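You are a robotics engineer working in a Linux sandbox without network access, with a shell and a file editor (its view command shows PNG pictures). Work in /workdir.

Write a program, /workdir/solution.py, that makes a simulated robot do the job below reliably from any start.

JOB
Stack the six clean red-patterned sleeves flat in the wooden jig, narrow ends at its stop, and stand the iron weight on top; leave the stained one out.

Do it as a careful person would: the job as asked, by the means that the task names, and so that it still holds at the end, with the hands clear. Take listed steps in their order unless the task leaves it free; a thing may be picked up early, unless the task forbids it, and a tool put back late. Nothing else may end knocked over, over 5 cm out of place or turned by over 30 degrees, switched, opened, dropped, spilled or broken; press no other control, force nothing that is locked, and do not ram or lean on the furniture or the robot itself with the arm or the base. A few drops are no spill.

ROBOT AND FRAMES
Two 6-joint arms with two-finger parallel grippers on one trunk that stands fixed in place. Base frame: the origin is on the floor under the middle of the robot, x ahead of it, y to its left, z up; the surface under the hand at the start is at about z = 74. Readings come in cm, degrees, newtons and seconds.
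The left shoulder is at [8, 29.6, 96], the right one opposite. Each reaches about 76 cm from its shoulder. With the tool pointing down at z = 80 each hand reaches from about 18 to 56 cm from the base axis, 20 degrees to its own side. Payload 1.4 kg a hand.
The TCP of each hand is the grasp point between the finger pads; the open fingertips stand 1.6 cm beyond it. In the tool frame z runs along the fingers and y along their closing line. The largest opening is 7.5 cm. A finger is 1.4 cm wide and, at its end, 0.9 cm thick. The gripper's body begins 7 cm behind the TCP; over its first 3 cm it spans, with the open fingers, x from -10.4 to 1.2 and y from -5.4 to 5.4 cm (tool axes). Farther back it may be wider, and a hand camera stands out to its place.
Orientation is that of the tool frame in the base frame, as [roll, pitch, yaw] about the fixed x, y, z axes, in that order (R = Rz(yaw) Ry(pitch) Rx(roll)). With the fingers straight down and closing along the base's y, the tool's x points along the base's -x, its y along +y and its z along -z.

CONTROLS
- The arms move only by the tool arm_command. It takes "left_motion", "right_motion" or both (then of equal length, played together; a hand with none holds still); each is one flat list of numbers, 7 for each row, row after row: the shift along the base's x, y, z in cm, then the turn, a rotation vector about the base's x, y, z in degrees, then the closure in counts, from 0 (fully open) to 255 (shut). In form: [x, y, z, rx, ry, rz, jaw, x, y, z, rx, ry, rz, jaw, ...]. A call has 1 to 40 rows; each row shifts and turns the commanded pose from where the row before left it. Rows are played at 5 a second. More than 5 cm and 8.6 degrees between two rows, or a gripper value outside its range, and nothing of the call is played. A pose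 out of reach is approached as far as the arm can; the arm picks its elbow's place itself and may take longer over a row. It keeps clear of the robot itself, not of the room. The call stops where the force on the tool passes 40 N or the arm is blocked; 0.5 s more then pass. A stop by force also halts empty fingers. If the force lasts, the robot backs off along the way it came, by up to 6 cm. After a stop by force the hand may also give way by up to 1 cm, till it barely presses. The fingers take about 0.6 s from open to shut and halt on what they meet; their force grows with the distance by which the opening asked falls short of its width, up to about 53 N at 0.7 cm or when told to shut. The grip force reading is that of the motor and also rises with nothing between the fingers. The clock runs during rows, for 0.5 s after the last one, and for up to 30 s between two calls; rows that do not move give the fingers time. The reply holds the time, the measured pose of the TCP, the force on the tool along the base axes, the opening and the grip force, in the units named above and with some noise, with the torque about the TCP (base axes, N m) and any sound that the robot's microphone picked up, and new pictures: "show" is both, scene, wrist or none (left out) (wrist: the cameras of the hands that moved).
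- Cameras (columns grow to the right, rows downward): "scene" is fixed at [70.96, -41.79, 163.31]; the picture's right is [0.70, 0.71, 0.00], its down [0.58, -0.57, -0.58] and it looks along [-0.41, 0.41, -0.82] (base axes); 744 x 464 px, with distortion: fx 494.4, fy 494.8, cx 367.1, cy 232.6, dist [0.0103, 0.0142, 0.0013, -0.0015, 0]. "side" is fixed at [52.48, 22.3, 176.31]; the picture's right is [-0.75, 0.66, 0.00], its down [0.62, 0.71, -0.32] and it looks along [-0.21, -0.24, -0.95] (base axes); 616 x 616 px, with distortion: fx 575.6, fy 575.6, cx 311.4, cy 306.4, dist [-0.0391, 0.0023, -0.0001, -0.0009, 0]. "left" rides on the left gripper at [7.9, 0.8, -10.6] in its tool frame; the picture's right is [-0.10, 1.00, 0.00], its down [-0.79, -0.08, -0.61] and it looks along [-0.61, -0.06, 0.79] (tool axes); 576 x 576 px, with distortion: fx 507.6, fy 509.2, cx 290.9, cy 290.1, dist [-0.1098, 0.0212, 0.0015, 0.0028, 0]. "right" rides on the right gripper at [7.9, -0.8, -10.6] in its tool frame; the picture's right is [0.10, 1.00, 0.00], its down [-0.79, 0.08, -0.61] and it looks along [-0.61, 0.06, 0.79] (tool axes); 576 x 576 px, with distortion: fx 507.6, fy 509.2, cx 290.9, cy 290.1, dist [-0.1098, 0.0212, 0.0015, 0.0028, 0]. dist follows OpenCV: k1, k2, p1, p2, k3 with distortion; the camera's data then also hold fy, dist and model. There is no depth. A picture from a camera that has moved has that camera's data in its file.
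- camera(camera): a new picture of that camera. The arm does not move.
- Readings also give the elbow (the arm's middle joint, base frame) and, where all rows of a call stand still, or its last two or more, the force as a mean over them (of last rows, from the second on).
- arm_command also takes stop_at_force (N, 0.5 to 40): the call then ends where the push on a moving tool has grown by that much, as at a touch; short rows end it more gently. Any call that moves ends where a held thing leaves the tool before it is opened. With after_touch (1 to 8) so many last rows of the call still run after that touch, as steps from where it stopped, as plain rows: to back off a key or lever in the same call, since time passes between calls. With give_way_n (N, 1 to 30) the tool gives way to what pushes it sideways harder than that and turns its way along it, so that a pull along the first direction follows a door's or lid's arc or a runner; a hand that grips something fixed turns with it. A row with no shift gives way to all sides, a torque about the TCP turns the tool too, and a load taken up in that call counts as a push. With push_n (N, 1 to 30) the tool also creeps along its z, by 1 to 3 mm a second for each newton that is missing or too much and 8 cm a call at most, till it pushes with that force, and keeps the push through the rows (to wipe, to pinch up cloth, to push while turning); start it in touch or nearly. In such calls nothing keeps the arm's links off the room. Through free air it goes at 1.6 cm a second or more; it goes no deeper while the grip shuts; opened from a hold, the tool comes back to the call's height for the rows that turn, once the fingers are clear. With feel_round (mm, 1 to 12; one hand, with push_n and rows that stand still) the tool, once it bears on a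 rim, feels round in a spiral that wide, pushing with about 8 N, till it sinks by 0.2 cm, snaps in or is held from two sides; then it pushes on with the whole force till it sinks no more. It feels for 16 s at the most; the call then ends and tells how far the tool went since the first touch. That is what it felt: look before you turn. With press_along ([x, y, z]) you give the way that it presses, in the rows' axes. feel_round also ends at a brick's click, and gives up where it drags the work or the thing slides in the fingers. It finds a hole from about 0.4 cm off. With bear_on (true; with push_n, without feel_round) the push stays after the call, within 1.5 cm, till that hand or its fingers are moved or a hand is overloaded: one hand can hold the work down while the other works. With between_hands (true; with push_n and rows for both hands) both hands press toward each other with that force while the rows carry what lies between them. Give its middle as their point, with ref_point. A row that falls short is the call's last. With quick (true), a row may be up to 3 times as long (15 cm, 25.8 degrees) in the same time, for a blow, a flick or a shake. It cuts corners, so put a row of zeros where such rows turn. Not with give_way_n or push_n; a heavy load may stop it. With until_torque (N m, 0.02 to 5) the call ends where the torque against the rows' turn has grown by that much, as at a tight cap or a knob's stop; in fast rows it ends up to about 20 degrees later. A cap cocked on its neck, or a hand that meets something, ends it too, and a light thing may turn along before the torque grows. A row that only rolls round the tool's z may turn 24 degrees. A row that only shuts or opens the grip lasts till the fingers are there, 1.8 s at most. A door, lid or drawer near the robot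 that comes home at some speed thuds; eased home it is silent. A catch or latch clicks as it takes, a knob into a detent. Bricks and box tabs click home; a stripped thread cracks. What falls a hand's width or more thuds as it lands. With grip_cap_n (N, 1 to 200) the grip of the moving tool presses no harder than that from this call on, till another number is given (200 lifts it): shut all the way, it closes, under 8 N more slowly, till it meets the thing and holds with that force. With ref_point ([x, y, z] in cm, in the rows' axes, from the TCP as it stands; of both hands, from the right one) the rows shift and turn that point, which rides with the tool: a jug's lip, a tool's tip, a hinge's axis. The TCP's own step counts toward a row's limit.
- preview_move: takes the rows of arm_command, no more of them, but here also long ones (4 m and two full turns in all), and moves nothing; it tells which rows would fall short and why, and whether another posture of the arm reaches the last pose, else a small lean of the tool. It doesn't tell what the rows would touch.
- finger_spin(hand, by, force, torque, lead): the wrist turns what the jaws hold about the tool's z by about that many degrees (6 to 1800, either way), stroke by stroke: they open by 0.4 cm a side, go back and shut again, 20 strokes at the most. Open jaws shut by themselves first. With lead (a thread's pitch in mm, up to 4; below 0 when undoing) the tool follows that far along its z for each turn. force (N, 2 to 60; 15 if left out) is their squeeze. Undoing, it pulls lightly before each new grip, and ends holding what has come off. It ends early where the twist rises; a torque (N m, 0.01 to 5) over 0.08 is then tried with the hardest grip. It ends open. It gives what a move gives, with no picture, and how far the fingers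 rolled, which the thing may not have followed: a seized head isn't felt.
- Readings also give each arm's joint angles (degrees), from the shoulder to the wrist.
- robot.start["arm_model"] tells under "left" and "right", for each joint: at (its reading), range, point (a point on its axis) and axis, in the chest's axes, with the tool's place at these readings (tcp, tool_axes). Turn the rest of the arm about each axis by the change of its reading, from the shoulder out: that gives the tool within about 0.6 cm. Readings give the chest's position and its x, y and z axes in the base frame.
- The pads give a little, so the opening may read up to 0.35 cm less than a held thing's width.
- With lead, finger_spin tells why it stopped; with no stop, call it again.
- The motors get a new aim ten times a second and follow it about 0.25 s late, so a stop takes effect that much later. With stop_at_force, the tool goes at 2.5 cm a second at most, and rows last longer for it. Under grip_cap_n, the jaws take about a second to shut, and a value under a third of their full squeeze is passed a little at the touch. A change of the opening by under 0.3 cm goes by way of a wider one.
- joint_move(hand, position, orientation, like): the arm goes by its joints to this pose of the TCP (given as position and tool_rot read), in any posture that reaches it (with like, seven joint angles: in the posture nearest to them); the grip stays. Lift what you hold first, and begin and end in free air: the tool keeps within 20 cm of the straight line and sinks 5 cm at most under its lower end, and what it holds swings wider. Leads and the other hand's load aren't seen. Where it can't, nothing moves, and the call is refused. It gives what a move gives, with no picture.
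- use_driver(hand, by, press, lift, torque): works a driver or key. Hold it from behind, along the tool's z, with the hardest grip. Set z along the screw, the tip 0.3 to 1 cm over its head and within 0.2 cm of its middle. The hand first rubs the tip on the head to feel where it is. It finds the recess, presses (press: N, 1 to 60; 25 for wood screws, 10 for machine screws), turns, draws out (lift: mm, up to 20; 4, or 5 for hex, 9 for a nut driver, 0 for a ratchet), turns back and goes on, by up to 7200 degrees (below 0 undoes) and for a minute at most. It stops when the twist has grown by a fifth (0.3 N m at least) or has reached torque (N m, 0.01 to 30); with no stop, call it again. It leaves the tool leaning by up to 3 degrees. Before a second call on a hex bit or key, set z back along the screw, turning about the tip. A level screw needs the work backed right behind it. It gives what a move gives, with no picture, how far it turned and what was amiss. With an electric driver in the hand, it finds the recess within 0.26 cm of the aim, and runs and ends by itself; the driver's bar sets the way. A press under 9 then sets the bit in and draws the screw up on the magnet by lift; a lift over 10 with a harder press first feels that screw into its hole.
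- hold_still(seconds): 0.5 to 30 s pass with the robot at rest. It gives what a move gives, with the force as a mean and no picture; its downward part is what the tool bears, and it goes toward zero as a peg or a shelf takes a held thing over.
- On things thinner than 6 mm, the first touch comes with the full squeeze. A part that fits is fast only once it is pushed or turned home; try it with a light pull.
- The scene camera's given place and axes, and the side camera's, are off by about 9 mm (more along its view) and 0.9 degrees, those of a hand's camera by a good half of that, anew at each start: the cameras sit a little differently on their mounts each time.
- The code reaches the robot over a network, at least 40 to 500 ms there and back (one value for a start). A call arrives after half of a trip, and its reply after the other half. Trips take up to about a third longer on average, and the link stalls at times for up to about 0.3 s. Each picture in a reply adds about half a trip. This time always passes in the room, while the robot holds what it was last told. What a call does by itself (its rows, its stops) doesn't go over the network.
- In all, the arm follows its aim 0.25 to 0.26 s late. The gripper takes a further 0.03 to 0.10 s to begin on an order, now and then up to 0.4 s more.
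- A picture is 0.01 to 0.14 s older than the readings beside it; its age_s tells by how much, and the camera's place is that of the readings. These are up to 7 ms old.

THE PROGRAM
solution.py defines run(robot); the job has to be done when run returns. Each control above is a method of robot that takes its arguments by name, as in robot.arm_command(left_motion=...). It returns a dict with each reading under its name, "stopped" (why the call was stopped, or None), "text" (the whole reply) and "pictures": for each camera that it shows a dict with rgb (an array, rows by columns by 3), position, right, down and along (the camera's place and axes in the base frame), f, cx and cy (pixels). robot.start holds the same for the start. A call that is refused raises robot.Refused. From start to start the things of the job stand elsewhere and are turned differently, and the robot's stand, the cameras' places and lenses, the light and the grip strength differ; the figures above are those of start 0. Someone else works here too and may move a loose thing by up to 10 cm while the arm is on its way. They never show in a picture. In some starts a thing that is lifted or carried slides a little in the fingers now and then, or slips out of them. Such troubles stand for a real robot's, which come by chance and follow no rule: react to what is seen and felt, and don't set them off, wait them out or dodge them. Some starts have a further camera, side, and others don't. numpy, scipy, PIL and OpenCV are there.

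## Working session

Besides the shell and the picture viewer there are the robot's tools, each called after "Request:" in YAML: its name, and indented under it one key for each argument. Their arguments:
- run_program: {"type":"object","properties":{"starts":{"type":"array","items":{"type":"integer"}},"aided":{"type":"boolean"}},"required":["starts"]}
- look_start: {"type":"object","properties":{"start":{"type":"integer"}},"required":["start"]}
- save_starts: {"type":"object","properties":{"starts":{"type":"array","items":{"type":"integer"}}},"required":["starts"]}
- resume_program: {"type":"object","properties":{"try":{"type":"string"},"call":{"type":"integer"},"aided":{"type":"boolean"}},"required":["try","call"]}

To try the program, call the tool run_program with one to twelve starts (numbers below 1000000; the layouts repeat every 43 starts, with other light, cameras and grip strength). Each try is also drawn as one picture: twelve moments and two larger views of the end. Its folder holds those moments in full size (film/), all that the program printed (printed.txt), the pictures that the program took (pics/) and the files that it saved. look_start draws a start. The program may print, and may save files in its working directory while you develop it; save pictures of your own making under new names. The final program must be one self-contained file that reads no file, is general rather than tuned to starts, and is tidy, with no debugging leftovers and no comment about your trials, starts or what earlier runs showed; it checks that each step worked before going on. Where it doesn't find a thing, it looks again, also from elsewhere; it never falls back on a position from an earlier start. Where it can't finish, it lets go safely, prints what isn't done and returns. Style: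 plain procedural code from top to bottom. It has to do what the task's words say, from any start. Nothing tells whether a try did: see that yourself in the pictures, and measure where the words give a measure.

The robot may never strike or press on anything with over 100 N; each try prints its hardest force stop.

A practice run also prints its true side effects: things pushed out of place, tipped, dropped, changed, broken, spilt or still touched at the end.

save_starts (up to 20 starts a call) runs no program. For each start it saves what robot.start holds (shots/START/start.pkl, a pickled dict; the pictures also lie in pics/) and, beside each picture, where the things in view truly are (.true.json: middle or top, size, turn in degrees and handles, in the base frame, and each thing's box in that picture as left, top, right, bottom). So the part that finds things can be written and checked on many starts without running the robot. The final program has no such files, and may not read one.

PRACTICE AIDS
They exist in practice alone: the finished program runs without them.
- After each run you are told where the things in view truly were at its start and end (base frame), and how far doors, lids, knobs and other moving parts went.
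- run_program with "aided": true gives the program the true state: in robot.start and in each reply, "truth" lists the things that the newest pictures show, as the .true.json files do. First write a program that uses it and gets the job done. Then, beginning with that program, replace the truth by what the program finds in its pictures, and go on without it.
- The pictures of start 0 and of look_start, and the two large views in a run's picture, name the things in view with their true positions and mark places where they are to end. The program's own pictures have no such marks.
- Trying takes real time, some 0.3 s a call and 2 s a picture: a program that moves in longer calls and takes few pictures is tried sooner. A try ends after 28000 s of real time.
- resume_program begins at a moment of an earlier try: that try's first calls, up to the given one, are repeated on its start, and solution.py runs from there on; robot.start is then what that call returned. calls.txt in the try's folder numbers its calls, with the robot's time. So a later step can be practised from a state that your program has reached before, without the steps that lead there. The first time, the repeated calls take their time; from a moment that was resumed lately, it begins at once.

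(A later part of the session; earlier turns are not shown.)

```bash
cd /workdir && cat dev/p3.py
```

```text
# ---------------------------------------------------------------- looking

def things(job, without=None, margin=1.0):
    """The fixtures and the paper that may hide them; the sleeves on the rails are drawn larger by the margin."""
    parts = fixtures(job["jig"]) + [sleeve(pose, DECK, margin) for k, pose in job["row"].items() if k != without]
    return parts + [solid(job["jig"], (0, 30), (-4, -8.3), (4, 8.3), DECK, DECK + 0.2, PAPER)] * (job["stacked"] > 0)


def fixed_edges(job):
    return range(len(fixtures(job["jig"])))


def new_job(jig):
    """The jig, and where on the rails beside it to look for the sleeves, the topmost first."""
    return {"jig": jig, "row": {k: absolute(jig, (0.2, y, 0)) for k, y in enumerate(ROW)}, "stacked": 0, "doubt": 8, "skim": 0.17}


def survey(view):
    """Where the scene camera sees the jig with the row of sleeves."""
    jig = np.array([28.0, -17.0, 0.0])
    for grids, gap in (([span(18, 1), span(25, 1), span(12, 4)], 3), ([span(1, 0.25), span(1, 0.25), span(3, 0.5)], 1.5)):
        solids = things(new_job(jig), margin=0)
        jig = search(view, outline(view, solids, range(len(solids)), 1.5), jig, grids, gap)
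    return jig


def find_camera(view, arm, job, share, depth):
    """The change of the hand's believed pose that fits the view to the fixtures; None if they aren't recognised.

    It is sought ever farther off, in as many searches as depth; a hand that is not yet located is also tried tilted each way."""
    solids, centre, best = things(job, margin=0), np.r_[arm["place"][:2], 0], (0, None)
    edges = outline(view, solids, range(len(solids)), 0.8)
    searches = [(0, 1, 0, 7, 0.5), (1.5, 0.3, 0, 7, 0.7), (5, 0.5, 4, 12, 1.5)]
    searches, tilts = (searches[:depth], [np.zeros(3)]) if arm["located"] else (searches[2:], [np.zeros(3), *ring(5, 0, 6)])
    for (room, step, yaw, gap, doubt), tilt in itertools.product(searches, tilts):
        seen = search(shifted(view, arm["place"], np.r_[0, 0, 0, tilt]), edges, centre, [span(room, step), span(room, step), span(yaw, 4)], gap)
        first = np.r_[(centre - seen)[:2], 0, rotvec(turn(z=-seen[2]) @ spin(tilt))]
        ranges = [reach for reach in (30, 18, 10, 6, 4) if reach < 40 * doubt]
        change, _, count, shares = fit(view, arm["place"], (doubt, 3 * doubt), ranges, things(job), fixed_edges(job), first)
        note('   cam', first[[0, 1, 5]], change, count, round(shares[0], 2))  #D
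        likely = np.linalg.norm(arm["place"] + change[:3] - forward(arm, arm["motors"])[0]) < job["doubt"]
        if likely and count > 1.1 * best[0] and count >= 40 and shares[0] > share:
            best = count, change
            if shares[0] > 0.85:
                break
    return best[1]


def look(arm, job, share=0.65, depth=3):
    """Correct the arm's bias by its camera's picture. Returns the corrected view, or None."""
    view = hand_view(arm)
    dump(arm, job)  #D
    change = find_camera(view, arm, job, share, depth)
    if change is None:
        snap('nolook')  #D
        return None
    view = shifted(view, arm["place"], change)
    correct(arm, change)
    arm["located"] = True
    return view


def look_at_jig(arm, job, x=8, pitch=0, heights=(9, 13, 17)):
    """Rise clear of the robot's body, and look along the jig from above this x."""
    for height in heights:
        place, axes = tip_at(job["jig"], (x, -3, height), (40, pitch, -14))
        risen = arm["place"] + [0, 0, max(0, place[2] - arm["place"][2])], arm["axes"]
        view = look(arm, job) if move(arm, [risen, (place, axes)], 7.5, rest=2, show="wrist") else None
        if view is not None:
            return view
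    raise Unfinished("the jig is not recognised")


def find_jig(right):
    """Find the jig from above, then place it where the right arm's readings have it."""
    seen = survey(scene_view(right["robot"]))
    look_at_jig(right, new_job(seen), heights=(13, 17, 21))
    shift = np.r_[(forward(right, right["motors"])[0] - right["place"])[:2], 0]
    correct(right, np.r_[shift, 0, 0, 0])
    job = dict(new_job(seen + shift), doubt=3.5, scene_shift=shift)
    move(right, [tip_at(job["jig"], (15, -7.5, 5), (61, RAKE, EDGE_YAW))], 2, rest=2, show="wrist")
    look(right, job, depth=2)
    job["bias at jig"] = right["bias"]
    return job


def find_sleeve(arm, job, k):
    """Look for sleeve k where it was last known, then from higher up and farther around. Notes its pose; returns the view."""
    middle = absolute(job["row"][k], (14, 0, 0))
    for height, grids, gap in ((9, (span(2.5, 0.25), span(3, 0.25), span(12, 1)), 6), (14, (span(6, 0.5), span(8, 0.5), span(32, 2)), 9),
                               (19, (span(10, 0.5), span(14, 0.5), span(45, 3)), 9)):
        if arm["name"] == "right":
            spot = tip_at(middle * [1, 1, 0], (-5, -8 - (height - 9) / 2, height), (44, 0, -14))
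        else:
            spot = tip_at(np.r_[middle[0], middle[1] - 1, min(bearing(arm, middle), -15)], (-9, 0, height + 1), (0, 0, 0))
        move(arm, [spot], 7.5, rest=2, show="wrist")
        view = look(arm, job) or hand_view(arm)
        solids = things(job, without=k)
        edges = outline(view, solids + [sleeve(job["row"][k], DECK + 0.03)], [len(solids)], 0.7)
        pose = absolute(search(view, edges, middle, grids, gap), (-14, 0, 0))
        change, pose, count, shares = fit(view, arm["place"], (0.3, 0.9), (10, 6, 4, 4), solids, fixed_edges(job), pose=pose)
        note('   sleeve', k, relative(job["jig"], pose), change, count, np.round(shares, 2), 'blot', blot(view, pose)); snap('sleeve%d' % k)  #D
        if min(shares) > 0.65:
            view = shifted(view, arm["place"], change)
            correct(arm, change)
            job["row"][k] = pose
            return view
    raise Unfinished("sleeve %d of the row is not found" % (k + 1))


# ---------------------------------------------------------------- sleeves

def lift_off(arm, axes):
    """Raise the fingertips off a sleeve. If they have caught in it, open and shut them until they come loose."""
    low = arm["place"]
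    for k, opening in enumerate((0, 1, 0, 2.5, 0, 5, 0, 7.5)):
        move(arm, [(low + [0, 0, 2.2 if k else 3], axes)], opening, step=2, rest=3 * (k > 0), free=False)
        if arm["place"][2] > low[2] + 1.3:
            return
        note('   HOOKED', opening)  #D
    raise Unfinished("the %s hand has caught in a sleeve" % arm["name"])


def drag(arm, start, goal, point, level, press):
    """Put the shut fingertips on a point of a sleeve at about this level, press, and slide it from one flat pose to another.

    The hand is turned to keep its camera off the robot's body, and presses less deep near the shoulder, where the arm is stiffer.
    Returns the share of the way that the fingertips made."""
    way = outof(goal, point) - outof(start, point)
    midway = outof(start, point) + way / 2
    inward = 1 if arm["name"] == "right" else -1
    heading = inward * max(inward * bearing(arm, midway), 75 * ramp(midway[0], 36.5, 26.5)) - start[2]
    press *= min(1, np.linalg.norm(from_shoulder(arm, midway)) / 39) ** 1.5
    for lean in range(8, 48, 8):
        tilt = (0, -lean, heading)
        x, y, z = np.add(point, [0, 0, level]) + turn(z=heading) @ turn(y=-lean) @ [0.2, 0, 0]
        if all(reaches(arm, tip_at(pose, (x, y, z + 4), tilt)) for pose in (start, goal)):
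            break
    note('   drag', relative(start, goal), point, tilt)  #D
    move(arm, [tip_at(start, (x, y, z + 5), tilt)], 0, rest=0)
    arrive(arm, tip_at(start, (x, y, z + arm["level"] + 1.4), tilt), 0.5)
    arm["level"] = touch(arm, start, (x, y, z + arm["level"] - 0.7), tilt) - z
    z += arm["level"]
    ahead, length = -press * give(arm, way), np.linalg.norm(way)
    origin, (x, y, _) = arm["place"], tip_of(arm, start)
    for share in (1, 1, 1, 1) if length < 4 else (0.2, 0.6, 1, 1):
        place, axes = tip_at(start + share * (goal - start), (x, y, z), tilt)
        sliding = move(arm, [(place + ahead, axes)], step=1.2, free=False) and tip_of(arm, start)[2] > z - 0.6
        short = (place - arm["place"]) * [1, 1, 0]
        note('     short', short, arm['force'])  #D
        snagged = np.linalg.norm(short) > 2.2 or np.linalg.norm(arm["force"][:2]) > 20
        if snagged or not sliding or share == 1 and np.linalg.norm(short) < 0.25 + 0.07 * length:
            break
        ahead += 0.7 * short
    made = (arm["place"] - origin) @ way / length ** 2
    lift_off(arm, axes)
    return made


def slide(left, job, k, y):
    """Slide sleeve k along the rails in short legs, until it lies square and this far from the jig.

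    It may swivel under the fingertips, so they press on the rail from which that would straighten it.
    They also work it a little toward the robot, away from what stands beyond its wide end. Once stuck, they press elsewhere."""
    jig, slack, stuck = job["jig"], 1, 0
    for _ in range(14):
        find_sleeve(left, job, k)
        start = relative(jig, job["row"][k])
        middle, yaw = outof(start, (14, 0, 0))[1], start[2]
        rest = abs(y - middle)
        if rest < 1.3 * slack and abs(yaw) < 6 * slack:
            withdraw(left)
            return
        slack += 0.3 * (rest < 4)
        way = np.copysign(max(rest / (rest // 10 + 1), abs(yaw) / 4 - 2.5), y - middle)
        inward = np.clip(start[0] + 0.8, -0.5, 0.7)
        rail = RAILS[2 if stuck % 2 or -30 < np.sign(way) * yaw < -8 else 1] + inward / 2
        crossing = start[1] + (rail - start[0]) * np.tan(np.radians(yaw))
        point = into(start, (rail, crossing + np.sign(way) * (1.5, 2.7, -1.2)[stuck % 3], 0))
        goal = absolute(jig, (rail - inward - point[0], middle + way, 0))
        made = drag(left, job["row"][k], goal, point, 0, 0.9 if stuck else 1.2)
        job["row"][k] = job["row"][k] + min(made, 1) * (goal - job["row"][k])
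        stuck += made < 0.4
        note('   made', round(made, 2), 'STUCK' * bool(made < 0.4))  #D
        truth(left["robot"], 'dragged', 8, 70)  #D
    raise Unfinished("sleeve %d of the row does not slide" % (k + 1))


def scoop_site(job, k):
    """Where the near edge of sleeve k crosses between the middle rails, and the yaw of a finger pad along that edge."""
    x, y, yaw = relative(job["jig"], absolute(job["row"][k], (15.5, -5.3, 0)))
    return absolute(job["jig"], (np.clip(x, 14.0, 15.4), y, 0)), EDGE_YAW + yaw


def scoop(arm, job, k):
    """Skim the lower finger over the table and under the edge of sleeve k, turn it flatter, shut and lift.

    Returns how far from its narrow end the sleeve is held, or None. After a miss it will skim lower, after a jam on the table higher."""
    site, yaw = scoop_site(job, k)
    upright, flat = (30, RAKE, yaw), (52, RAKE, yaw)
    held(arm, job, 'before')  #D
    move(arm, [tip_at(site, p, upright, SCOOP_GAP) for p in ((-0.5, -1.2, 4.5), (0, -0.7, 1.6))], SCOOP_GAP, step=2)
    table = touch(arm, site, (0, -0.7, -1.4), upright, SCOOP_GAP)
    for y, z in ((-1.2, 0.28), (-0.4, 0.13), (0.4, 0.03), (1.5, 0)):
        move(arm, [tip_at(site, (0, y, table + job["skim"] + z), upright, SCOOP_GAP)], step=0.5, free=y < 1)
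        note('   slid', tip_of(arm, site, SCOOP_GAP) - [0, 0, table])  #D
        if tip_of(arm, site, SCOOP_GAP)[1] < min(y - 1, -0.3):
            move(arm, [tip_at(site, (0, -2, z), upright, SCOOP_GAP) for z in (0.5, 4.5)], step=1.2, rest=0)
            job["skim"] += 0.08
            note('   JAM')  #D
            return None
    grip = tip_of(arm, job["row"][k], SCOOP_GAP)[0]
    move(arm, [tip_at(site, (0, 2.1, table + 1.0), flat, SCOOP_GAP)], step=1.2, rest=0)
    move(arm, [], 0, rest=4)
    note('   shut', round(grip, 2), tip_of(arm, job["row"][k]), arm["gap"])  #D
    job["row"][k] = job["row"][k] + [0, 1, 0]
    move(arm, [tip_at(site, p, flat) for p in ((0, 2.5, 4), (0, 0, 10))], step=2, rest=0)
    if arm["gap"] > HELD:
        return grip
    job["skim"] = max(0, job["skim"] - 0.06)
    return None


def bring(arm, job, k, grip):
    """Carry sleeve k to above the jig. If it slips out before that, note where it must have fallen and return False."""
    believe(arm, job["bias at jig"])
    here, above = tip_of(arm, job["jig"]), np.array([grip + 4, 0.5, 13])
    count = int(here[1] / 10) + 1
    for share in np.arange(1, count + 1) / count:
        move(arm, [tip_at(job["jig"], here + share * (above - here), (52 + 20 * share, RAKE, EDGE_YAW + 1.7))], step=2.5, rest=0)
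        x, y, _ = tip_of(arm, job["jig"])
        if arm["gap"] <= HELD and y > 4:
            job["row"][k] = absolute(job["jig"], (x - grip, y + 6, 0))
            return False
    del job["row"][k]
    return True


def lay(arm, job, grip):
    """Bring the held sleeve down between the fences, a little back where they are wider apart, and slide it up to the stop."""
    way = [(4, -3, 8.5, 72), (2.5, -5, 5.5, 67), (1.0, -4.0, 3.4, 63), (-0.4, -3.4, 2.5, 61), (-0.4, -6.8, 2.5, 61), (-0.4, -7.5, 5, 61)]
    way = [tip_at(job["jig"], (grip + x, y, z), (tilt, RAKE, EDGE_YAW + 1.7)) for x, y, z, tilt in way]
    move(arm, way[:3], step=1.5)
    move(arm, way[3:4], step=0.8)
    held(arm, job, 'low %.2f' % arm['gap'])  #D
    move(arm, [], 2, rest=3)
    move(arm, way[4:], step=1.2, rest=2, show="wrist")
    job["stacked"] += 1
    if look(arm, job, 0.87, depth=1) is not None:
        job["bias at jig"] = arm["bias"]
    truth(arm["robot"], 'laid', -99, 9)  #D


def paper_share(view, job, x, y, z):
    """The share of paper along lines of points in the jig's frame."""
    points = outof(job["jig"], np.stack(np.broadcast_arrays(x, y, z), -1))
    seen = shows(view, points)
    note('     seen', seen.sum(-1).ravel())  #D
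    return (sample(view["maps"][PAPER], project(view, points)) * seen).sum(-1) / np.maximum(seen.sum(-1), 6)


def stack_faults(view, job):
    """How much of each fence's top is under paper, by side and end, and how far the paper stands out at the wide end."""
    x = np.linspace(*FENCES.T, 16, axis=1)
    covered = paper_share(view, job, x, np.reshape([-1, 1], (2, 1, 1)) * (3.85 + 0.12 * x), FENCE_TOP)
    lines = np.broadcast_arrays(np.arange(24, 34, 0.1), span(4, 1)[:, None], DECK + 0.04 * job["stacked"] + 0.15)
    ends = 24 + 0.1 * (sample(view["maps"][PAPER], project(view, outof(job["jig"], np.dstack(lines)))) > 0.5).sum(1)
    note('   faults', covered.ravel(), ends - 26.75)  #D
    return covered, np.median(ends) - 26.75


def on_stop(right, job):
    """Whether a narrow end has ridden up onto the stop."""
    share = paper_share(look_at_jig(right, job, 3, 22, (10, 13, 17)), job, -0.3, span(2.7, 0.3), FENCE_TOP)
    note('   on stop', share); snap('stop')  #D
    return share > 0.3


def tuck(arm, job, side, x, beyond):
    """Through the gap between the fences, push a sleeve's edge inward until it is this far beyond its place."""
    jig, tilt, edge = job["jig"], (0, -8, 0), 2.8 + 0.12 * x + 1.0 - beyond
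    move(arm, [tip_at(jig, (15, side * 9, z), tilt) for z in (6, 1)], 0)
    deck = touch(arm, jig, (15, side * 9, -1.8), tilt) + DECK - TOP
    move(arm, [tip_at(jig, p, tilt) for p in ((15, side * 9, deck + 1), (x, side * 8.5, deck + 0.6))], step=1)
    for y in (edge + 1.2, edge):
        move(arm, [tip_at(jig, (x, side * y, deck + 0.5), tilt)], step=0.6)
    held(arm, job, 'tucked')  #D
    move(arm, [tip_at(jig, (x, side * (edge + 1.5), deck + z), tilt) for z in (1, 6)], step=2, rest=0)


def settle(right, job):
    """Check that the top sleeve lies flat between the fences and at the stop, and nudge it until it does."""
    jig, level, tucks, drags = job["jig"], 0.1 * job["stacked"], 0, 0
    for _ in range(7):
        covered, gap = stack_faults(look_at_jig(right, job), job)
        snap('check')  #D
        if covered.max() > 0.3 + 0.05 * tucks:
            side, end = np.unravel_index(covered.argmax(), covered.shape)
            tuck(right, job, (-1, 1)[side], (12.3, 15.3)[end], 0.3 + 0.3 * tucks)
            tucks += 1
        elif gap > 0.55 + 0.15 * drags:
            drag(right, absolute(jig, (gap, 0, 0)), absolute(jig, (-0.1 - 0.15 * drags, 0, 0)), (7 + 2 * (drags % 2), 0, 0), level, 0.7)
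            drags += 1
        elif on_stop(right, job):
            drag(right, jig, absolute(jig, (1.4, 0, 0)), (12, 0, 0), level, 0.7)
        else:
            return
        truth(right["robot"], 'nudged', -99, 9)  #D
    raise Unfinished("a sleeve does not lie flat at the stop")


def make_room(right, job):
    move(right, [tip_at(job["jig"], (8, -14, 14), (40, 0, -14))], 7.5, rest=0)


def awkward(right, job, k):
    """Whether sleeve k lies too far off, too much askew, or too near the jig or the stained sleeve to be scooped."""
    _, y, yaw = relative(job["jig"], absolute(job["row"][k], (14, 0, 0)))
    site, edge_yaw = scoop_site(job, k)
    far = y > 47 or y > STATION + 2.5 and not reaches(right, tip_at(site, (0, 2, -0.5), (30, RAKE, edge_yaw), SCOOP_GAP), 3.5)
    return far or abs(yaw) > 15 or y < (PARKING + 11.5 if min(job["row"]) < k else PARKING - 1.5)


def stack_sleeve(right, left, job, k):
    """Take sleeve k to the jig, unless it is stained."""
    for attempt in range(10):
        if attempt in (4, 7) or awkward(right, job, k):
            make_room(right, job)
            slide(left, job, k, min(STATION, ROW[k]))
        if blot(find_sleeve(right, job, k), job["row"][k]) > 3.5:
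            return
        grip = None if awkward(right, job, k) else scoop(right, job, k)
        if grip is not None and bring(right, job, k, grip):
            lay(right, job, grip)
            settle(right, job)
            return
    raise Unfinished("sleeve %d of the row could not be picked up" % (k + 1))


def stack_sleeves(right, left, job):
    """Stack the clean sleeves from the top of the row down. The stained one is slid off those under it, and back afterward."""
    left["home"] = np.array([32, job["jig"][1] + 54, 99]), DOWN
    withdraw(left)
    for k in range(len(ROW)):
        note('SLEEVE', k)  #D
        stack_sleeve(right, left, job, k)
        if k in job["row"] and k < len(ROW) - 1:
            make_room(right, job)
            slide(left, job, k, PARKING)
    make_room(right, job)
    for k in job["row"]:
        slide(left, job, k, ROW[k])
```

```bash
cd /workdir && cat dev/p1.py
```

```text
import itertools

import cv2
import numpy as np
from scipy.ndimage import gaussian_filter1d, map_coordinates
from scipy.optimize import least_squares
from scipy.spatial.transform import Rotation

# Lengths are in cm and angles in degrees. A flat pose is (x, y, yaw).
DEBUG, TILT = [], []  #D
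TABLE, WOOD, PAPER, DARK = range(4)
TOP = 74.0
DECK = TOP + 1.0
FENCE_TOP = DECK + 2.1
FENCES = np.array([(2.2, 9.8), (18.6, 26.2)])
RAILS = (4.0, 11.0, 18.0, 24.4)
WEIGHT = [(3.1, 0, 1.6), (0.7, 1.6, 3.0), (1.3, 3.0, 4.6)]  # radius, bottom and top of its disc, neck and knob
KNOB = np.array([0, 0, 3.7])
ROW = 16.5 + 7 * np.arange(7)  # from the jig along the rails: the overlapping sleeves, the topmost first
PARKING, STATION = 16.0, 30.5  # likewise: places for the stained sleeve, and for those beyond the right arm's reach
DOWN = np.diag([-1.0, 1.0, -1.0])
RAKE, EDGE_YAW = -15, -7  # the fingers' slant in the plane of their pads, and the direction of a sleeve's near edge
SCOOP_GAP, HELD = 3.4, 0.06


# ---------------------------------------------------------------- geometry

def turn(x=0.0, y=0.0, z=0.0):
    return Rotation.from_euler("xyz", [x, y, z], degrees=True).as_matrix()


def spin(vector):
    return Rotation.from_rotvec(vector, degrees=True).as_matrix()


def rotvec(axes):
    return Rotation.from_matrix(axes).as_rotvec(degrees=True)


def unit(v):
    return v / np.maximum(np.linalg.norm(v, axis=-1, keepdims=True), 1e-9)


def ramp(value, low, high):
    return np.clip((value - low) / (high - low), 0, 1)


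def span(half, step):
    return np.arange(-round(half / step), round(half / step) + 1) * step


def outof(pose, points):
    """Points given in a flat pose's frame, in the frame around it."""
    return np.asarray(points, float) @ turn(z=pose[2]).T + [pose[0], pose[1], 0]


def into(pose, points):
    return (np.asarray(points, float) - [pose[0], pose[1], 0]) @ turn(z=pose[2])


def relative(frame, pose):
    """A flat pose as seen from another."""
    return np.r_[into(frame, [pose[0], pose[1], 0])[:2], pose[2] - frame[2]]


def absolute(frame, pose):
    return np.r_[outof(frame, [pose[0], pose[1], 0])[:2], pose[2] + frame[2]]


def solid(pose, x, right, left, low, high, kind):
    """A prism between two x, with the y of its right and left sides at each of them."""
    corners = [(x[0], right[0], 0), (x[1], right[1], 0), (x[1], left[1], 0), (x[0], left[0], 0)]
    return {"corners": outof(pose, corners), "low": low, "high": high, "kind": kind}


def fixtures(jig):
    """The jig's board, stop and four fences, then the rails; the origin is the middle of the stop's inner face."""
    parts = [solid(jig, (-1.1, 28.2), (-5.25, -8.0), (5.25, 8.0), TOP, DECK, WOOD),
             solid(jig, (-0.9, 0), (-3, -3), (3, 3), DECK, FENCE_TOP, WOOD)]
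    for x in FENCES:
        inner = 3.45 + 0.12 * x
        parts += [solid(jig, x, inner, inner + 0.9, DECK, FENCE_TOP, WOOD), solid(jig, x, -inner - 0.9, -inner, DECK, FENCE_TOP, WOOD)]
    return parts + [solid(jig, (x - 0.72, x + 0.72), (9.55, 9.55), (65.6, 65.6), TOP, DECK - 0.1, WOOD) for x in RAILS]


def sleeve(pose, height=DECK, margin=0.0):
    """A sleeve; its origin is the middle of its narrow end."""
    half = np.array([3.15, 6.95]) + margin
    return solid(pose, (-0.25 - margin, 27.0 + margin), -half, half, height - 0.02, height, PAPER)


def first_hit(origin, rays, solids):
    """For each ray the index of the solid that it meets first, or -1."""
    nearest, index = np.full(len(rays), np.inf), np.full(len(rays), -1)
    for k, part in enumerate(solids):
        corners = part["corners"]
        normals = np.vstack([np.cross(np.roll(corners, -1, 0) - corners, [0, 0, 1]), [0, 0, 1], [0, 0, -1]])
        room = np.r_[(normals[:4] * corners).sum(1), part["high"], -part["low"]] - normals @ origin
        rate = rays @ normals.T + 1e-12
        enter = np.where(rate < 0, room / rate, 0).max(1)
        hit = (enter < np.where(rate > 0, room / rate, np.inf).min(1)) & (enter < nearest)
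        nearest[hit], index[hit] = enter[hit], k
    return index


# ---------------------------------------------------------------- pictures

def materials(rgb):
    """How much each pixel looks like table, wood, paper or dark metal, with the table as the reference colour."""
    smooth = cv2.GaussianBlur(rgb.astype(np.float32), (0, 0), 0.8)
    level = np.log(smooth + 4)
    spots = cv2.blur(level, (9, 9))[::4, ::4].reshape(-1, 3)
    greenness = spots @ [-0.7, 1, -0.3]
    r, g, b = np.moveaxis(level - np.median(spots[greenness > np.percentile(greenness, 92)], 0), 2, 0)
    table = ramp(r - g, 0.26, 0.1) * ramp(b - g, 0.25, 0.15) * ramp(smooth[..., 0], 235, 205)
    wood = np.maximum(ramp(r - g, 0.15, 0.4), ramp(smooth[..., 0], 240, 250)) * ramp(b - g, 0.02, -0.1)
    rest = (1 - table) * (1 - wood)
    paper = rest * ramp(r, 0.2, 0.7)
    return np.array([table, wood, paper, np.maximum(rest - paper, ramp(g, -0.65, -1.0))], np.float32)


def project(view, points):
    lens = view["lens"]
    c = (points - view["place"]) @ view["axes"]
    x, y = (np.clip(c[..., k] / np.maximum(c[..., 2], 0.5), -1.5, 1.5) for k in (0, 1))
    k1, k2, p1, p2, k3 = lens.get("dist", np.zeros(5))
    r = x * x + y * y
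    gain = 1 + r * (k1 + r * (k2 + r * k3))
    u = x * gain + 2 * p1 * x * y + p2 * (r + 2 * x * x)
    v = y * gain + 2 * p2 * x * y + p1 * (r + 2 * y * y)
    return np.stack([lens["cx"] + lens["f"] * u, lens["cy"] + lens.get("fy", lens["f"]) * v], -1)


def new_view(picture):
    """A picture with its camera's pose, its materials, and the two maps that step up at wood and at paper."""
    maps = materials(picture["rgb"])
    return {"lens": picture, "maps": maps, "steps": {WOOD: (1 + maps[WOOD] - maps[TABLE]) / 2, PAPER: maps[PAPER]},
            "free": np.pad(np.ones(np.array(maps[0].shape) - 8, np.uint8), 4), "place": np.array(picture["position"], float),
            "axes": np.array([picture["right"], picture["down"], picture["along"]], float).T}


def mask_fingers(view, tcp, axes, gap):
    sections = [(0.8, -0.8, 1.8, 0.5), (1.0, -2.8, -1.0, 1.0), (1.3, -5, -3.4, 1.7), (1.3, -9, -7.0, 3.4)]
    for side, k in itertools.product((-1, 1), range(3)):
        corners = [(x, side * (gap / 2 + y), z) for front, back, z, thick in sections[k:k + 2] for x, y in ((front, -0.12), (front, thick), (back, -0.12))]
        cv2.fillConvexPoly(view["free"], cv2.convexHull(project(view, np.array(corners) @ axes.T + tcp).astype(np.int32)), 0)
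    view["free"][int(project(view, axes @ [1.3, 0, -6.4] + tcp)[1]):] = 0


def sample(image, uv):
    return map_coordinates(image, [uv[..., 1], uv[..., 0]], order=1, mode="nearest", output=float)


def shows(view, points):
    return sample(view["free"], project(view, points)) > 0.9


def sample_steps(steps, kinds, uv):
    values = np.zeros(uv.shape[:-1])
    for kind, image in steps.items():
        values[kinds == kind] = sample(image, uv[kinds == kind])
    return values


def outline(view, solids, wanted, spacing=0.33):
    """Points on the wanted solids' edges where two materials should meet, with normals toward the paper or the wood."""
    points, tangents, owners = [], [], []
    for k in wanted:
        part = solids[k]
        for a, b in zip(part["corners"], np.roll(part["corners"], -1, 0)):
            count = int(np.linalg.norm(b - a) / spacing) + 1
            for z in [part["high"]] + [part["low"]] * (part["kind"] == WOOD):
                points += list(a + np.outer((np.arange(count) + 0.5) / count, b - a) + [0, 0, z])
                tangents += [b - a] * count
                owners += [k] * count
    points, tangents, owners = np.array(points), unit(np.array(tangents)), np.array(owners)
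    rays = unit(points - view["place"])
    across = unit(np.cross(rays, tangents))
    hits = np.array([first_hit(view["place"], rays + side * 0.002 * across, solids) for side in (-1, 1)])
    before, after = np.array([part["kind"] for part in solids] + [TABLE])[hits]
    keep = (before != after) & (hits == owners).any(0) & (rays @ view["axes"][:, 2] > 0.55)
    normals = unit(project(view, points + 0.02 * tangents) - project(view, points))[:, ::-1] * [-1, 1] * np.sign(after - before)[:, None]
    return {"points": points[keep], "normals": normals[keep], "kinds": np.maximum(before, after)[keep], "owners": owners[keep]}


def search(view, edges, pose, grids, gap):
    """The flat pose on a grid around this one at which the edges agree best with the view."""
    steps = {kind: cv2.GaussianBlur(image, (0, 0), gap / 2) for kind, image in view["steps"].items()}
    local, offset, best = into(pose, edges["points"]), gap * edges["normals"][:, None], (-np.inf, pose)
    for dy, dyaw in itertools.product(*grids[1:]):
        tries = pose + np.array([(dx, dy, dyaw) for dx in grids[0]])
        uv = project(view, outof((0, tries[0, 1], tries[0, 2]), local)[:, None] + tries * [1, 0, 0])
        rise = sample_steps(steps, edges["kinds"], uv + offset) - sample_steps(steps, edges["kinds"], uv - offset)
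        score = (rise * np.abs(rise) * sample(view["free"], uv)).sum(0)
        if score.max() > best[0]:
            best = score.max(), tries[score.argmax()]
    return best[1]


def nearest_edges(view, edges, uv, reach):
    """How far along its normal each edge shows in the view, and how clearly."""
    blur = 1.5 + reach / 10
    margin = int(3 * blur)
    offsets = np.arange(-reach - margin, reach + margin + 1)
    line = uv[:, None] + offsets[:, None] * edges["normals"][:, None]
    rise = 2.5 * blur * gaussian_filter1d(sample_steps(view["steps"], edges["kinds"], line), blur, order=1) * sample(view["free"], line)
    offsets, rise = offsets[margin:-margin], rise[:, margin:-margin]
    k = np.clip((rise * (1 - 0.3 * (offsets / reach) ** 2)).argmax(1), 1, len(offsets) - 2)
    a, b, c = (rise[np.arange(len(k)), k + j] for j in (-1, 0, 1))
    return offsets[k] + 0.5 * np.clip((a - c) / np.minimum(a - 2 * b + c, -1e-6), -1, 1), b


def shifted(view, pivot, change):
    rotation = spin(change[3:6])
    return dict(view, place=rotation @ (view["place"] - pivot) + pivot + change[:3], axes=rotation @ view["axes"])


def fit(view, pivot, doubt, reaches, solids, wanted, first=(0,) * 6, pose=None):
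    """Fit the view's camera, and with a pose also the sleeve that lies there, to the edges in the picture.

    From a first guess on, the camera shifts and turns about the pivot within about doubt (cm, degrees). Returns that change, the
    sleeve's pose, the number of edge points found on the solids, and the share found of those on the solids and on the sleeve."""
    x, sigma = np.r_[first, np.zeros(3)], np.r_[np.repeat(doubt, 3), 1.0, 1.0, 3.0]
    start = np.zeros(3) if pose is None else pose
    extra = [] if pose is None else [len(solids)]
    for reach in reaches:
        now = shifted(view, pivot, x)
        edges = outline(now, solids + [sleeve(start + x[6:], DECK + 0.03)][:len(extra)], list(wanted) + extra)
        uv = project(now, edges["points"])
        offset, clear = nearest_edges(now, edges, uv, reach)
        own, local, weight = edges["owners"] == len(solids), into(start + x[6:], edges["points"]), 1.0 * (clear > 0.4)

        def misses(x):
            points = np.where(own[:, None], outof(start + x[6:], local), edges["points"])
            return weight * (((project(shifted(view, pivot, x), points) - uv) * edges["normals"]).sum(1) - offset)

        def costs(x, scale=0.25 * reach + 0.5):
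            miss = misses(x) / scale
            return np.r_[scale * np.sign(miss) * np.sqrt(np.log1p(miss ** 2)), 1.5 * x / sigma]

        x = least_squares(costs, x, max_nfev=10).x
    found, expected = (weight > 0) & (np.abs(misses(x)) < 2.5), shows(now, edges["points"])
    shares = [(found & part).sum() / max((expected & part).sum(), 12) for part in (~own, own)]
    if DEBUG: DEBUG[0](shifted(view, pivot, x), edges, found)  #D
    return x[:6], start + x[6:], (found & ~own).sum(), shares


def find_mount(picture, tcp, axes, gap):
    """Place and axes of a hand's camera in the tool frame, corrected by where the fingertips show."""
    view = new_view(picture)
    dark = -np.log(cv2.GaussianBlur(picture["rgb"].astype(np.float32), (0, 0), 0.8).max(2) + 10)
    view["steps"] = {DARK: -np.exp(-dark)}
    chain = np.array([(-0.55, 0.06, 1.36), (0.6, 0.06, 1.5), (0.6, 0.37, 1.5), (0.6, 0.68, -0.35)]) + [0, gap / 2, 0]
    along = np.concatenate([k + (np.arange(n) + 0.5) / n for k, n in enumerate((8, 5, 8))])
    side = np.repeat([-1, 1], len(along))[:, None]

    def pixels(shift, ahead=0.0):
        points = np.tile(np.transpose([np.interp(along + ahead, range(4), c) for c in chain.T]), (2, 1))
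        return project(view, (points * np.where([0, 1, 0], side, 1) - shift) @ axes.T + tcp)

    uv = pixels(np.zeros(3))
    edges = {"normals": unit(pixels(np.zeros(3), 0.02) - uv)[:, ::-1] * [-1, 1] * side, "kinds": np.full(len(uv), DARK)}
    tries = np.array(list(itertools.product(span(56, 2), repeat=2)))
    for finger in np.split(np.arange(len(uv)), 2):
        inner, outer = (sample(dark, uv[finger] + tries[:, None] + s * edges["normals"][finger]) for s in (2.5, -2.5))
        uv[finger] += tries[(np.clip(inner - outer, -0.5, 0.5).mean(1) - 0.5 * inner.std(1)).argmax()]
    shift = least_squares(lambda s: (pixels(s) - uv).ravel(), np.zeros(3)).x
    for reach in (5, 3):
        uv = pixels(shift)
        offset, _ = nearest_edges(view, edges, uv, reach)
        shift = least_squares(lambda s: ((pixels(s) - uv) * edges["normals"]).sum(1) - offset, shift, loss="soft_l1", f_scale=0.5).x
    return axes.T @ (view["place"] - tcp) + shift, axes.T @ view["axes"]


def blot(view, pose):
    """The area of solid brown that the view shows on a sleeve."""
    x, y = np.meshgrid(np.arange(1, 26, 0.25), span(6, 0.25))
    points = outof(pose, np.dstack([x, y, np.full_like(x, DECK)]))
    brown = (sample(view["maps"][WOOD], project(view, points)) > 0.5) & shows(view, points) & (np.abs(y) < 2 + 0.12 * x)
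    return cv2.erode(brown.astype(np.uint8), np.ones((5, 5))).sum() / 16


def ring(radius, height, count=24):
    angles = np.arange(count) * 2 * np.pi / count
    return np.stack([radius * np.cos(angles), radius * np.sin(angles), np.full(count, height)], 1)


def spot_weight(view, around, room, step=0.7):
    """The foot of the weight, searched within this room of a point at the same height, and how well it matches (0 to 1)."""
    feet = np.add(around, [(x, y, 0) for x in span(room[0], step) for y in span(room[1], step)])
    inside, outside = np.vstack([ring(2.5, 1.6, 12), ring(1.3, 1.6, 6), ring(0.6, 4.6, 3)]), ring(4.3, 0.8, 16)
    score = np.zeros(len(feet))
    for points, wanted in ((inside, view["maps"][DARK]), (outside, 1 - view["maps"][DARK])):
        uv = project(view, feet[:, None] + points)
        seen = sample(view["free"], uv)
        score += (sample(wanted, uv) * seen).sum(1) / np.maximum(seen.sum(1), 0.7 * len(points))
    return feet[score.argmax()], score.max() - 1


def fit_weight(view, foot):
    """Shift the weight, upright or leaning on something, until its silhouette covers the iron in the view.

    Returns its knob, and the share of the silhouette that is iron."""
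    gain = (2 * view["maps"][DARK] - 1) * view["free"]

    def covered(middle, axes):
        mask = np.zeros(gain.shape, np.uint8)
        for radius, low, high in WEIGHT:
            uv = project(view, middle + (np.vstack([ring(radius, low), ring(radius, high)]) - KNOB / 3) @ axes.T)
            cv2.fillConvexPoly(mask, cv2.convexHull(np.round(16 * uv).astype(np.int32)), 1, shift=4)
        return gain[mask > 0]

    sight, best = unit(foot - view["place"]), (-np.inf, None, 0)
    steps = np.array([view["axes"][:, 0], np.cross(sight, view["axes"][:, 0]), 2 * sight])
    for tilt in [np.zeros(3), *ring(28, 0, 12)]:
        middle, axes = foot + KNOB / 3, spin(tilt)
        for size, step in itertools.product((0.4, 0.4, 0.4, 0.4, 0.2, 0.2, 0.2, 0.1, 0.1, 0.05), steps):
            middle = max((middle + s * size * step for s in (0, -1, 1)), key=lambda middle: covered(middle, axes).sum())
        pixels = covered(middle, axes)
        if DEBUG: TILT.append((pixels.sum(), tilt, middle))  #D
        score = pixels.sum() * (0.975 if tilt.any() else 1)
        if score > best[0]:
            best = score, middle + axes @ KNOB * 2 / 3, (pixels > 0).sum() / (len(pixels) + 1)
    return best[1:]
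```

```bash
cd /workdir && cat dev/p2.py dev/p4.py
```

```text
# ---------------------------------------------------------------- arms

class Unfinished(Exception):
    """A step failed although it was tried again."""


JOINTS = [0, 1, 3, 4, 5, 6]
PLAY = np.array([0.3, 1.45, 1.15, 0.75, 0.85, 0.55])


def forward(arm, q):
    """Pose of the TCP at these joint angles, and how it changes with each of them."""
    model, axes, shift, joints = arm["model"], np.eye(3), arm["chest"], []
    for angle, j in zip(q, JOINTS):
        point, axis = axes @ model["point"][j] + shift, axes @ model["axis"][j]
        joints.append((point, axis))
        step = spin(axis * (angle - model["at"][j]))
        axes, shift = step @ axes, step @ (shift - point) + point
    tcp = axes @ model["tcp"] + shift
    points, lines = np.array(joints).transpose(1, 0, 2)
    return tcp, axes @ np.transpose(model["tool_axes"]), np.vstack([np.radians(np.cross(lines, tcp - points).T), lines.T])


def inverse(arm, place, axes, q):
    """Joint angles for a pose, starting from q, and what is left of the distance to it."""
    low, high = np.array(arm["model"]["range"])[JOINTS].T
    for _ in range(25):
        tcp, now, jacobian = forward(arm, q)
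        error = np.r_[place - tcp, rotvec(axes @ now.T)]
        if np.abs(error).max() < 0.005:
            break
        step = np.linalg.solve(jacobian.T @ jacobian + 1e-4 * np.eye(6), jacobian.T @ error)
        q = np.clip(q + step / max(1, np.abs(step).max() / 20), low, high)
    return q, np.abs(error).max()


def believe(arm, bias):
    """Take the joints to stand this far from their motors' readings."""
    arm["bias"] = bias
    arm["place"], arm["axes"], _ = forward(arm, arm["motors"] + bias)


def read(arm, reply):
    name = arm["name"]
    place, axes = np.array(reply[name + "_position"], float), turn(*reply[name + "_tool_rot"])
    arm["motors"] = inverse(arm, place, axes, np.array(reply[name + "_joint angles"], float)[JOINTS])[0]
    arm["gap"], arm["force"], arm["reply"] = reply[name + "_finger_gap"], np.array(reply[name + "_force"], float), reply
    believe(arm, arm["bias"])


def new_arm(robot, name, home):
    arm = {"name": name, "robot": robot, "model": robot.start["arm_model"][name], "chest": np.array(robot.start["chest position"], float),
           "opening": 7.5, "lead": np.array([-PLAY, PLAY]), "bias": np.zeros(6), "mount": None, "located": False, "level": 0.3}
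    read(arm, robot.start)
    arm["aim"], arm["home"] = (arm["place"], arm["axes"]), (np.array(home, float), DOWN)
    return arm


def learn(arm, way, moved):
    """Note how far each joint has stayed behind its aim: a small surprise is friction, a large one a load, which acts both ways."""
    lag = inverse(arm, *arm["aim"], arm["motors"])[0] - arm["motors"]
    change = lag - np.where(way > 0, arm["lead"][1], arm["lead"][0])
    driven = moved | (way * change > 0)
    change = np.where(driven, change, lag - np.clip(lag, *arm["lead"]))
    friction = np.clip(change, -0.3 - 0.5 * PLAY, 0.3 + 0.5 * PLAY)
    arm["lead"] = arm["lead"] + change - friction + friction * driven * np.where([way < 0, way > 0], 0.8, 0.15)


def move(arm, poses, opening=None, step=3.0, rest=1, free=True, **options):
    """Take the TCP through the poses on straight lines, aiming each joint past its goal by its friction.

    In free air, where the arm comes to rest teaches how much that friction is, and a stopped move is finished slowly.
    Tells whether all rows were played; if not, the hand steps away from the robot's body if that was in the way, and the aim is taken anew."""
    arm["opening"] = arm["opening"] if opening is None else opening
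    counts = 255 * (1 - arm["opening"] / 7.5)
    origin, before, (aim, aim_axes) = arm["place"], arm["motors"], arm["aim"]
    lead = np.clip(inverse(arm, aim, aim_axes, before)[0] - before, *arm["lead"])
    place, axes, rows, passed, way = arm["place"], arm["axes"], [], [], np.zeros(6)
    q = anchor = before + arm["bias"]
    for k, (goal, goal_axes) in enumerate(poses):
        swing = rotvec(goal_axes @ axes.T)
        n = int(max(np.linalg.norm(goal - place) / step, np.linalg.norm(swing) / (2.5 * step))) + 1
        for s in np.arange(1, n + 1) / n:
            q = inverse(arm, place + s * (goal - place), spin(s * swing) @ axes, q)[0]
            moving = np.abs(q - anchor) > 0.08
            way, anchor = np.where(moving, np.sign(q - anchor), way), np.where(moving, q, anchor)
            lead = np.where(way > 0, arm["lead"][1], np.where(way < 0, arm["lead"][0], 0.6 * lead + 0.4 * arm["lead"].mean(0)))
            target, target_axes, _ = forward(arm, q - arm["bias"] + lead)
            row = np.r_[target - aim, rotvec(target_axes @ aim_axes.T)]
            parts = int(max(np.linalg.norm(row[:3]) / 4.9, np.linalg.norm(row[3:]) / 8.4)) + 1
            rows += [[*(row / parts), counts]] * parts
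            passed.append((place + (s - 0.5 / n) * (goal - place), k))
            aim, aim_axes = target, target_axes
        place, axes = goal, goal_axes
    rows += [[0, 0, 0, 0, 0, 0, counts]] * rest
    for k in range(0, len(rows), 40):
        chosen = {key: value for key, value in options.items() if key != "show" or k + 40 >= len(rows)}
        reply = arm["robot"].arm_command(**{arm["name"] + "_motion": np.ravel(rows[k:k + 40]).tolist()}, **chosen)
        stopped, short = bool(reply["stopped"]), "out of reach" in reply["text"]
        if stopped or short:
            break
    if short and "body" in reply["text"] and reply[arm["name"] + "_position"][2] > DECK + 6:
        reply = arm["robot"].arm_command(**{arm["name"] + "_motion": [3, 0, 0, 0, 0, 0, counts] + [0, 0, 0, 0, 0, 0, counts] * 2})
        note('   BACKOFF', reply['text'][-150:])  #D
    read(arm, reply)
    missing, loaded = np.linalg.norm(place - arm["place"]), arm["gap"] > arm["opening"] + 1
    arm["aim"] = aim, aim_axes
    if len(poses): note('  mv', arm["name"][0], 't %.1f' % reply['t'], 'err', arm['place'] - poses[-1][0], rotvec(arm['axes'] @ poses[-1][1].T), 'F', arm['force'], 'gap', arm['gap'], reply['stopped'] or '')  #D
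    if stopped or short or free and rest and missing > 2.5 and not loaded:
        arm["aim"] = forward(arm, arm["motors"] + (0 if stopped else lead))[:2]
        if stopped: note('   ROWS', np.array(rows[k:k + 6]), reply[arm["name"] + "_joint angles"], reply["text"][:900])  #D
        note('   RESYNC', round(missing, 2), [l for l in reply['text'].split('\n') if 'reach' in l or 'commanded' in l])  #D
    elif free and rest:
        learn(arm, way, way * (arm["motors"] - before) > 0.15)
    if stopped and free and passed and missing > 3:
        if "stop_at_force" in options and missing > np.linalg.norm(place - origin) - 1:
            raise Unfinished("the %s arm is blocked" % arm["name"])
        k = min(passed, key=lambda point: np.linalg.norm(point[0] - arm["place"]))[1]
        return move(arm, poses[k:], step=1, rest=rest, **dict(options, stop_at_force=30))
    return not (stopped or short)


def arrive(arm, pose, within, **options):
    """Move to a pose, and again while the arm comes to rest too far from it."""
    for _ in range(4):
        move(arm, [pose], **options)
        if np.linalg.norm(arm["place"] - pose[0]) < within:
            break


def tip_at(frame, point, tilt, gap=0.0):
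    """The TCP pose that puts the right-hand fingertip at a point of a flat frame (z above the deck), the tool tilted from straight down."""
    axes = turn(z=frame[2] + tilt[2]) @ turn(x=tilt[0]) @ turn(y=tilt[1]) @ DOWN
    return outof(frame, point) + [0, 0, DECK] - axes @ [0, -gap / 2, 1.6], axes


def tip_of(arm, frame, gap=0.0):
    return into(frame, arm["place"] + arm["axes"] @ [0, -gap / 2, 1.6]) - [0, 0, DECK]


def touch(arm, frame, point, tilt, gap=0.0):
    """Lower the fingertip toward this point, and on past it, until something holds it up. Returns its height there."""
    for depth in point[2] - np.array([0, 0.5, 1.0]):
        move(arm, [tip_at(frame, (point[0], point[1], depth), tilt, gap)], step=1, free=False)
        level = tip_of(arm, frame, gap)[2]
        note('   touch', tip_of(arm, frame, gap) - [point[0], point[1], 0], depth)  #D
        if level > depth + 0.3:
            break
    return level


def give(arm, way):
    """How far the soft joints let a fingertip go along each axis, for each cm that it is pushed up while it slides this way."""
    rates = forward(arm, arm["motors"])[2][:3]
    sideways = rates[:2] @ (PLAY * rates[2]) / (PLAY @ rates[2] ** 2)
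    return np.r_[sideways * (0.65 - 0.5 * unit(way) @ outward(arm, arm["place"])), 1]


def from_shoulder(arm, point):
    return (point - arm["chest"] - arm["model"]["point"][0]) * [1, 1, 0]


def outward(arm, point):
    return unit(from_shoulder(arm, point))


def bearing(arm, point):
    return np.degrees(np.arctan2(*outward(arm, point)[1::-1]))


def reaches(arm, pose, spare=2.5):
    return inverse(arm, pose[0] + spare * outward(arm, pose[0]), pose[1], arm["motors"])[1] < 0.05


def withdraw(arm):
    """Straight up, then back to the arm's resting place."""
    if np.linalg.norm(arm["place"] - arm["home"][0]) > 4:
        lift = arm["place"] + [0, 0, max(0, DECK + 10 - arm["place"][2])] - outward(arm, arm["place"])
        move(arm, [(lift, arm["axes"]), arm["home"]], rest=0)


def scene_view(robot):
    return new_view(robot.camera(camera="scene")["pictures"]["scene"])


def hand_view(arm):
    """What the hand's camera shows now, placed where the arm is believed to be."""
    name = arm["name"]
    picture = arm["reply"].get("pictures", {}).get(name) or arm["robot"].camera(camera=name)["pictures"][name]
    if arm["mount"] is None:
        arm["mount"] = find_mount(picture, *forward(arm, arm["motors"])[:2], arm["gap"])
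    view = dict(new_view(picture), place=arm["place"] + arm["axes"] @ arm["mount"][0], axes=arm["axes"] @ arm["mount"][1])
    mask_fingers(view, arm["place"], arm["axes"], arm["gap"])
    return view


def correct(arm, change):
    q = inverse(arm, arm["place"] + change[:3], spin(change[3:]) @ arm["axes"], arm["motors"] + arm["bias"])[0]
    believe(arm, q - arm["motors"])


# ---------------------------------------------------------------- weight

def camera_clear(job, place, axes):
    camera = place + axes @ [7.9, 0, -10.6]
    gaps = [np.hypot(max(0, -cv2.pointPolygonTest(part["corners"][:, :2].astype(np.float32), tuple(camera[:2]), True)), max(0, camera[2] - part["high"]))
            for part in things(job, margin=0)]
    return min(gaps + [camera[2] - TOP]) > 2.8 and (camera[0] > 22 or camera[2] > 90)


def stance(arm, job, foot, lean, spare):
    """Tool axes with this lean in which the arm can hold the standing weight with its camera clear of everything, or None."""
    knob = foot + KNOB
    for swing in (0, 12, -12, 24, -24, 36, -36, 50, -50):
        axes = turn(z=bearing(arm, knob) + swing) @ turn(y=-lean) @ DOWN
        if all(camera_clear(job, knob - back * axes[:, 2], axes) for back in (0, 2, 4)) and reaches(arm, (knob + [0, 0, 2], axes), spare):
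            return axes
    return None


def plan_weight(arms, job, foot, goal):
    """The arm that can carry the weight most upright, and its tool axes for taking it and for setting it down."""
    for spare, lean, arm in itertools.product((3, 2, 1, 0), (15, 25, 33, 40, 45, 50, 54, 57), arms):
        taking, setting = stance(arm, job, foot, lean, spare), stance(arm, job, goal, lean, spare)
        if taking is not None and setting is not None:
            note('   plan', arm['name'], lean, spare, foot, np.degrees(np.arctan2([taking[1, 2], setting[1, 2]], [taking[0, 2], setting[0, 2]])))  #D
            return arm, taking, setting
    raise Unfinished("the weight is out of reach")


def weight_in(view, job, goal):
    """Where the view shows the weight's foot, on the table or on the stack, and how well it matches."""
    foot, match = spot_weight(view, outof(job["jig"], (34, 12, TOP)), (28, 45))
    x, y, _ = into(job["jig"], foot)
    if x < 27 and abs(y) < 8:
        foot, match = spot_weight(view, (foot[0], foot[1], goal[2]), (3, 3), 0.3)
    note('   scene weight', foot, match, into(job['jig'], foot)); wsnap(view, foot)  #D
    return foot, match


def find_weight(arms, job, goal, thorough):
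    """Look for the weight with the scene camera, and in doubt also with the right hand's, turned to each side above the jig."""
    for arm in arms:
        withdraw(arm)
    view = scene_view(arms[0]["robot"])
    found = [weight_in(dict(view, place=view["place"] + job["scene_shift"]), job, goal)]
    wtruth(arms[0]['robot'], job)  #D
    if thorough or found[0][1] < 0.65:
        for heading in (-12, 10, 32, 54):
            move(arms[0], [tip_at(job["jig"], (20, -4, 18), (0, -22, heading))], 7.5, rest=2, show="wrist")
            found.append(weight_in(hand_view(arms[0]), job, goal))
        withdraw(arms[0])
    foot, match = max(found, key=lambda sighting: sighting[1])
    if match < 0.5:
        raise Unfinished("the weight is not found")
    return foot


def see_weight(arm, foot, axes, back, room):
    """Look from this far back at the weight. Returns its foot, if it shows within this room of where it is expected."""
    move(arm, [(foot + KNOB - back * axes[:, 2], axes)], step=2, rest=2, show="wrist")
    view = hand_view(arm)
    dump(arm, {'knob': foot + KNOB})  #D
    rough, match = spot_weight(view, foot, (room, room))
    knob, share = fit_weight(view, rough)
    note('   knob', rough - foot, round(match, 2), knob - KNOB - foot, round(share, 2)); wsnap(view, knob - KNOB)  #D
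    near = (np.abs(knob - KNOB - foot) < (room + 1, room + 1, 4)).all()
    return knob - KNOB if near and match > 0.25 and share > 0.7 else None


def grip_knob(arm, knob, axes):
    """Shut the fingers on the knob. Tells whether they hold it."""
    move(arm, [(knob - 1.5 * axes[:, 2], axes)], step=1.2)
    arrive(arm, (knob, axes), 0.35, step=0.8)
    move(arm, [], 0, rest=5)
    wtruth(arm['robot'], None, arm)  #D
    return 2 < arm["gap"] < 3.3


def carry(arm, job, knob, axes):
    """Bring the held knob just above this place, low and if possible through the jig's open end. Tells whether it is still held.

    The first lift only takes up the load, and shows by how much the arm sags under it."""
    place, taking = arm["place"], arm["axes"]
    gate = outof(job["jig"], (32, 0, knob[2] + 3.5)), taking
    by_gate = into(job["jig"], place)[0] > 28 and reaches(arm, gate)
    legs = [([(place + [0, 0, 7], taking)], 1.2), ([(place + [0, 0, 5.5], taking)] + [gate] * int(by_gate) + [(knob + [0, 0, 4], axes)], 1.6)]
    for poses, step in legs + [([(knob + [0, 0, height], axes)], 0.8) for height in (2.5, 1.2)]:
        if arm["gap"] > 1:
            move(arm, poses, step=step)
            wtruth(arm['robot'], None, arm)  #D
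    return arm["gap"] > 1


def set_down(arm):
    """Sink by the shoulder alone until the load stands, so that no other joint shoves it sideways."""
    q = arm["motors"] + arm["bias"]
    sink = np.array([0, 0.3 / -forward(arm, q)[2][2, 1], 0, 0, 0, 0])
    for k in range(2, 50):
        pose = forward(arm, q + k * sink)[:2]
        move(arm, [pose], free=False)
        if arm["place"][2] > pose[0][2] + 0.5:
            break
    wtruth(arm['robot'], None, arm)  #D


def let_go(arm):
    """Stop aiming above the load, open and back off."""
    arm["lead"] = np.array([-PLAY, PLAY])
    move(arm, [(arm["place"], arm["axes"])], free=False)
    move(arm, [], 6, rest=4)
    place, axes = arm["place"], arm["axes"]
    move(arm, [(place - 1.5 * axes[:, 2] + [0, 0, 1.5], axes), (place - 4 * axes[:, 2] + [0, 0, 5], axes)], step=1.2)


def place_weight(arms, job):
    """Move the weight until the scene camera shows it standing on the middle of the stack."""
    goal = outof(job["jig"], (13.8, 0, DECK + 0.1 * job["stacked"] + 0.2))
    missed = 0
    for attempt in range(10):
        rough = find_weight(arms, job, goal, missed > 1)
        if np.linalg.norm(rough - goal) < 1.7 + 0.2 * attempt:
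            return
        arm, taking, setting = plan_weight(arms, job, rough, goal)
        move(arm, [(goal + KNOB - 7 * setting[:, 2] + [0, 0, 2], setting)], 7.5, rest=2, show="wrist")
        look(arm, job)
        snap('goal')  #D
        move(arm, [(rough + KNOB - 10 * taking[:, 2] + [0, 0, 4], taking)], rest=0)
        foot = see_weight(arm, rough, taking, 10, 9)
        if foot is not None:
            arm, taking, setting = plan_weight([arm], job, np.r_[foot[:2], rough[2]], goal)
            foot = see_weight(arm, foot, taking, 3.5, 2)
        missed = missed + 1 if foot is None else 0
        if missed:
            continue
        hold = KNOB + [0, 0, 0.7 * taking[2, 2] ** 2]
        if grip_knob(arm, foot + hold, taking) and carry(arm, job, goal + hold + outward(arm, goal), setting):
            set_down(arm)
        let_go(arm)
    raise Unfinished("the weight does not stand on the middle of the stack")


# ---------------------------------------------------------------- the job

def clear_away(arm):
    if arm["opening"] == 0 and arm["gap"] > HELD:
        set_down(arm)
        let_go(arm)
    withdraw(arm)


def run(robot):
    right, left = new_arm(robot, "right", (27, -45, 98)), new_arm(robot, "left", (30, 29, 98))
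    undone = "stacking the clean sleeves and standing the weight on them"
    try:
        withdraw(left)
        withdraw(right)
        job = find_jig(right)
        stack_sleeves(right, left, job)
        undone = "standing the weight on the stack"
        place_weight((right, left), job)
    except (Unfinished, robot.Refused) as reason:
        print("Not done: %s, because %s." % (undone, reason))
    for arm in (right, left):
        try:
            clear_away(arm)
        except (Unfinished, robot.Refused) as reason:
            print("Not done: taking the %s hand clear, because %s." % (arm["name"], reason))
    truth(robot, 'end')  #D
```

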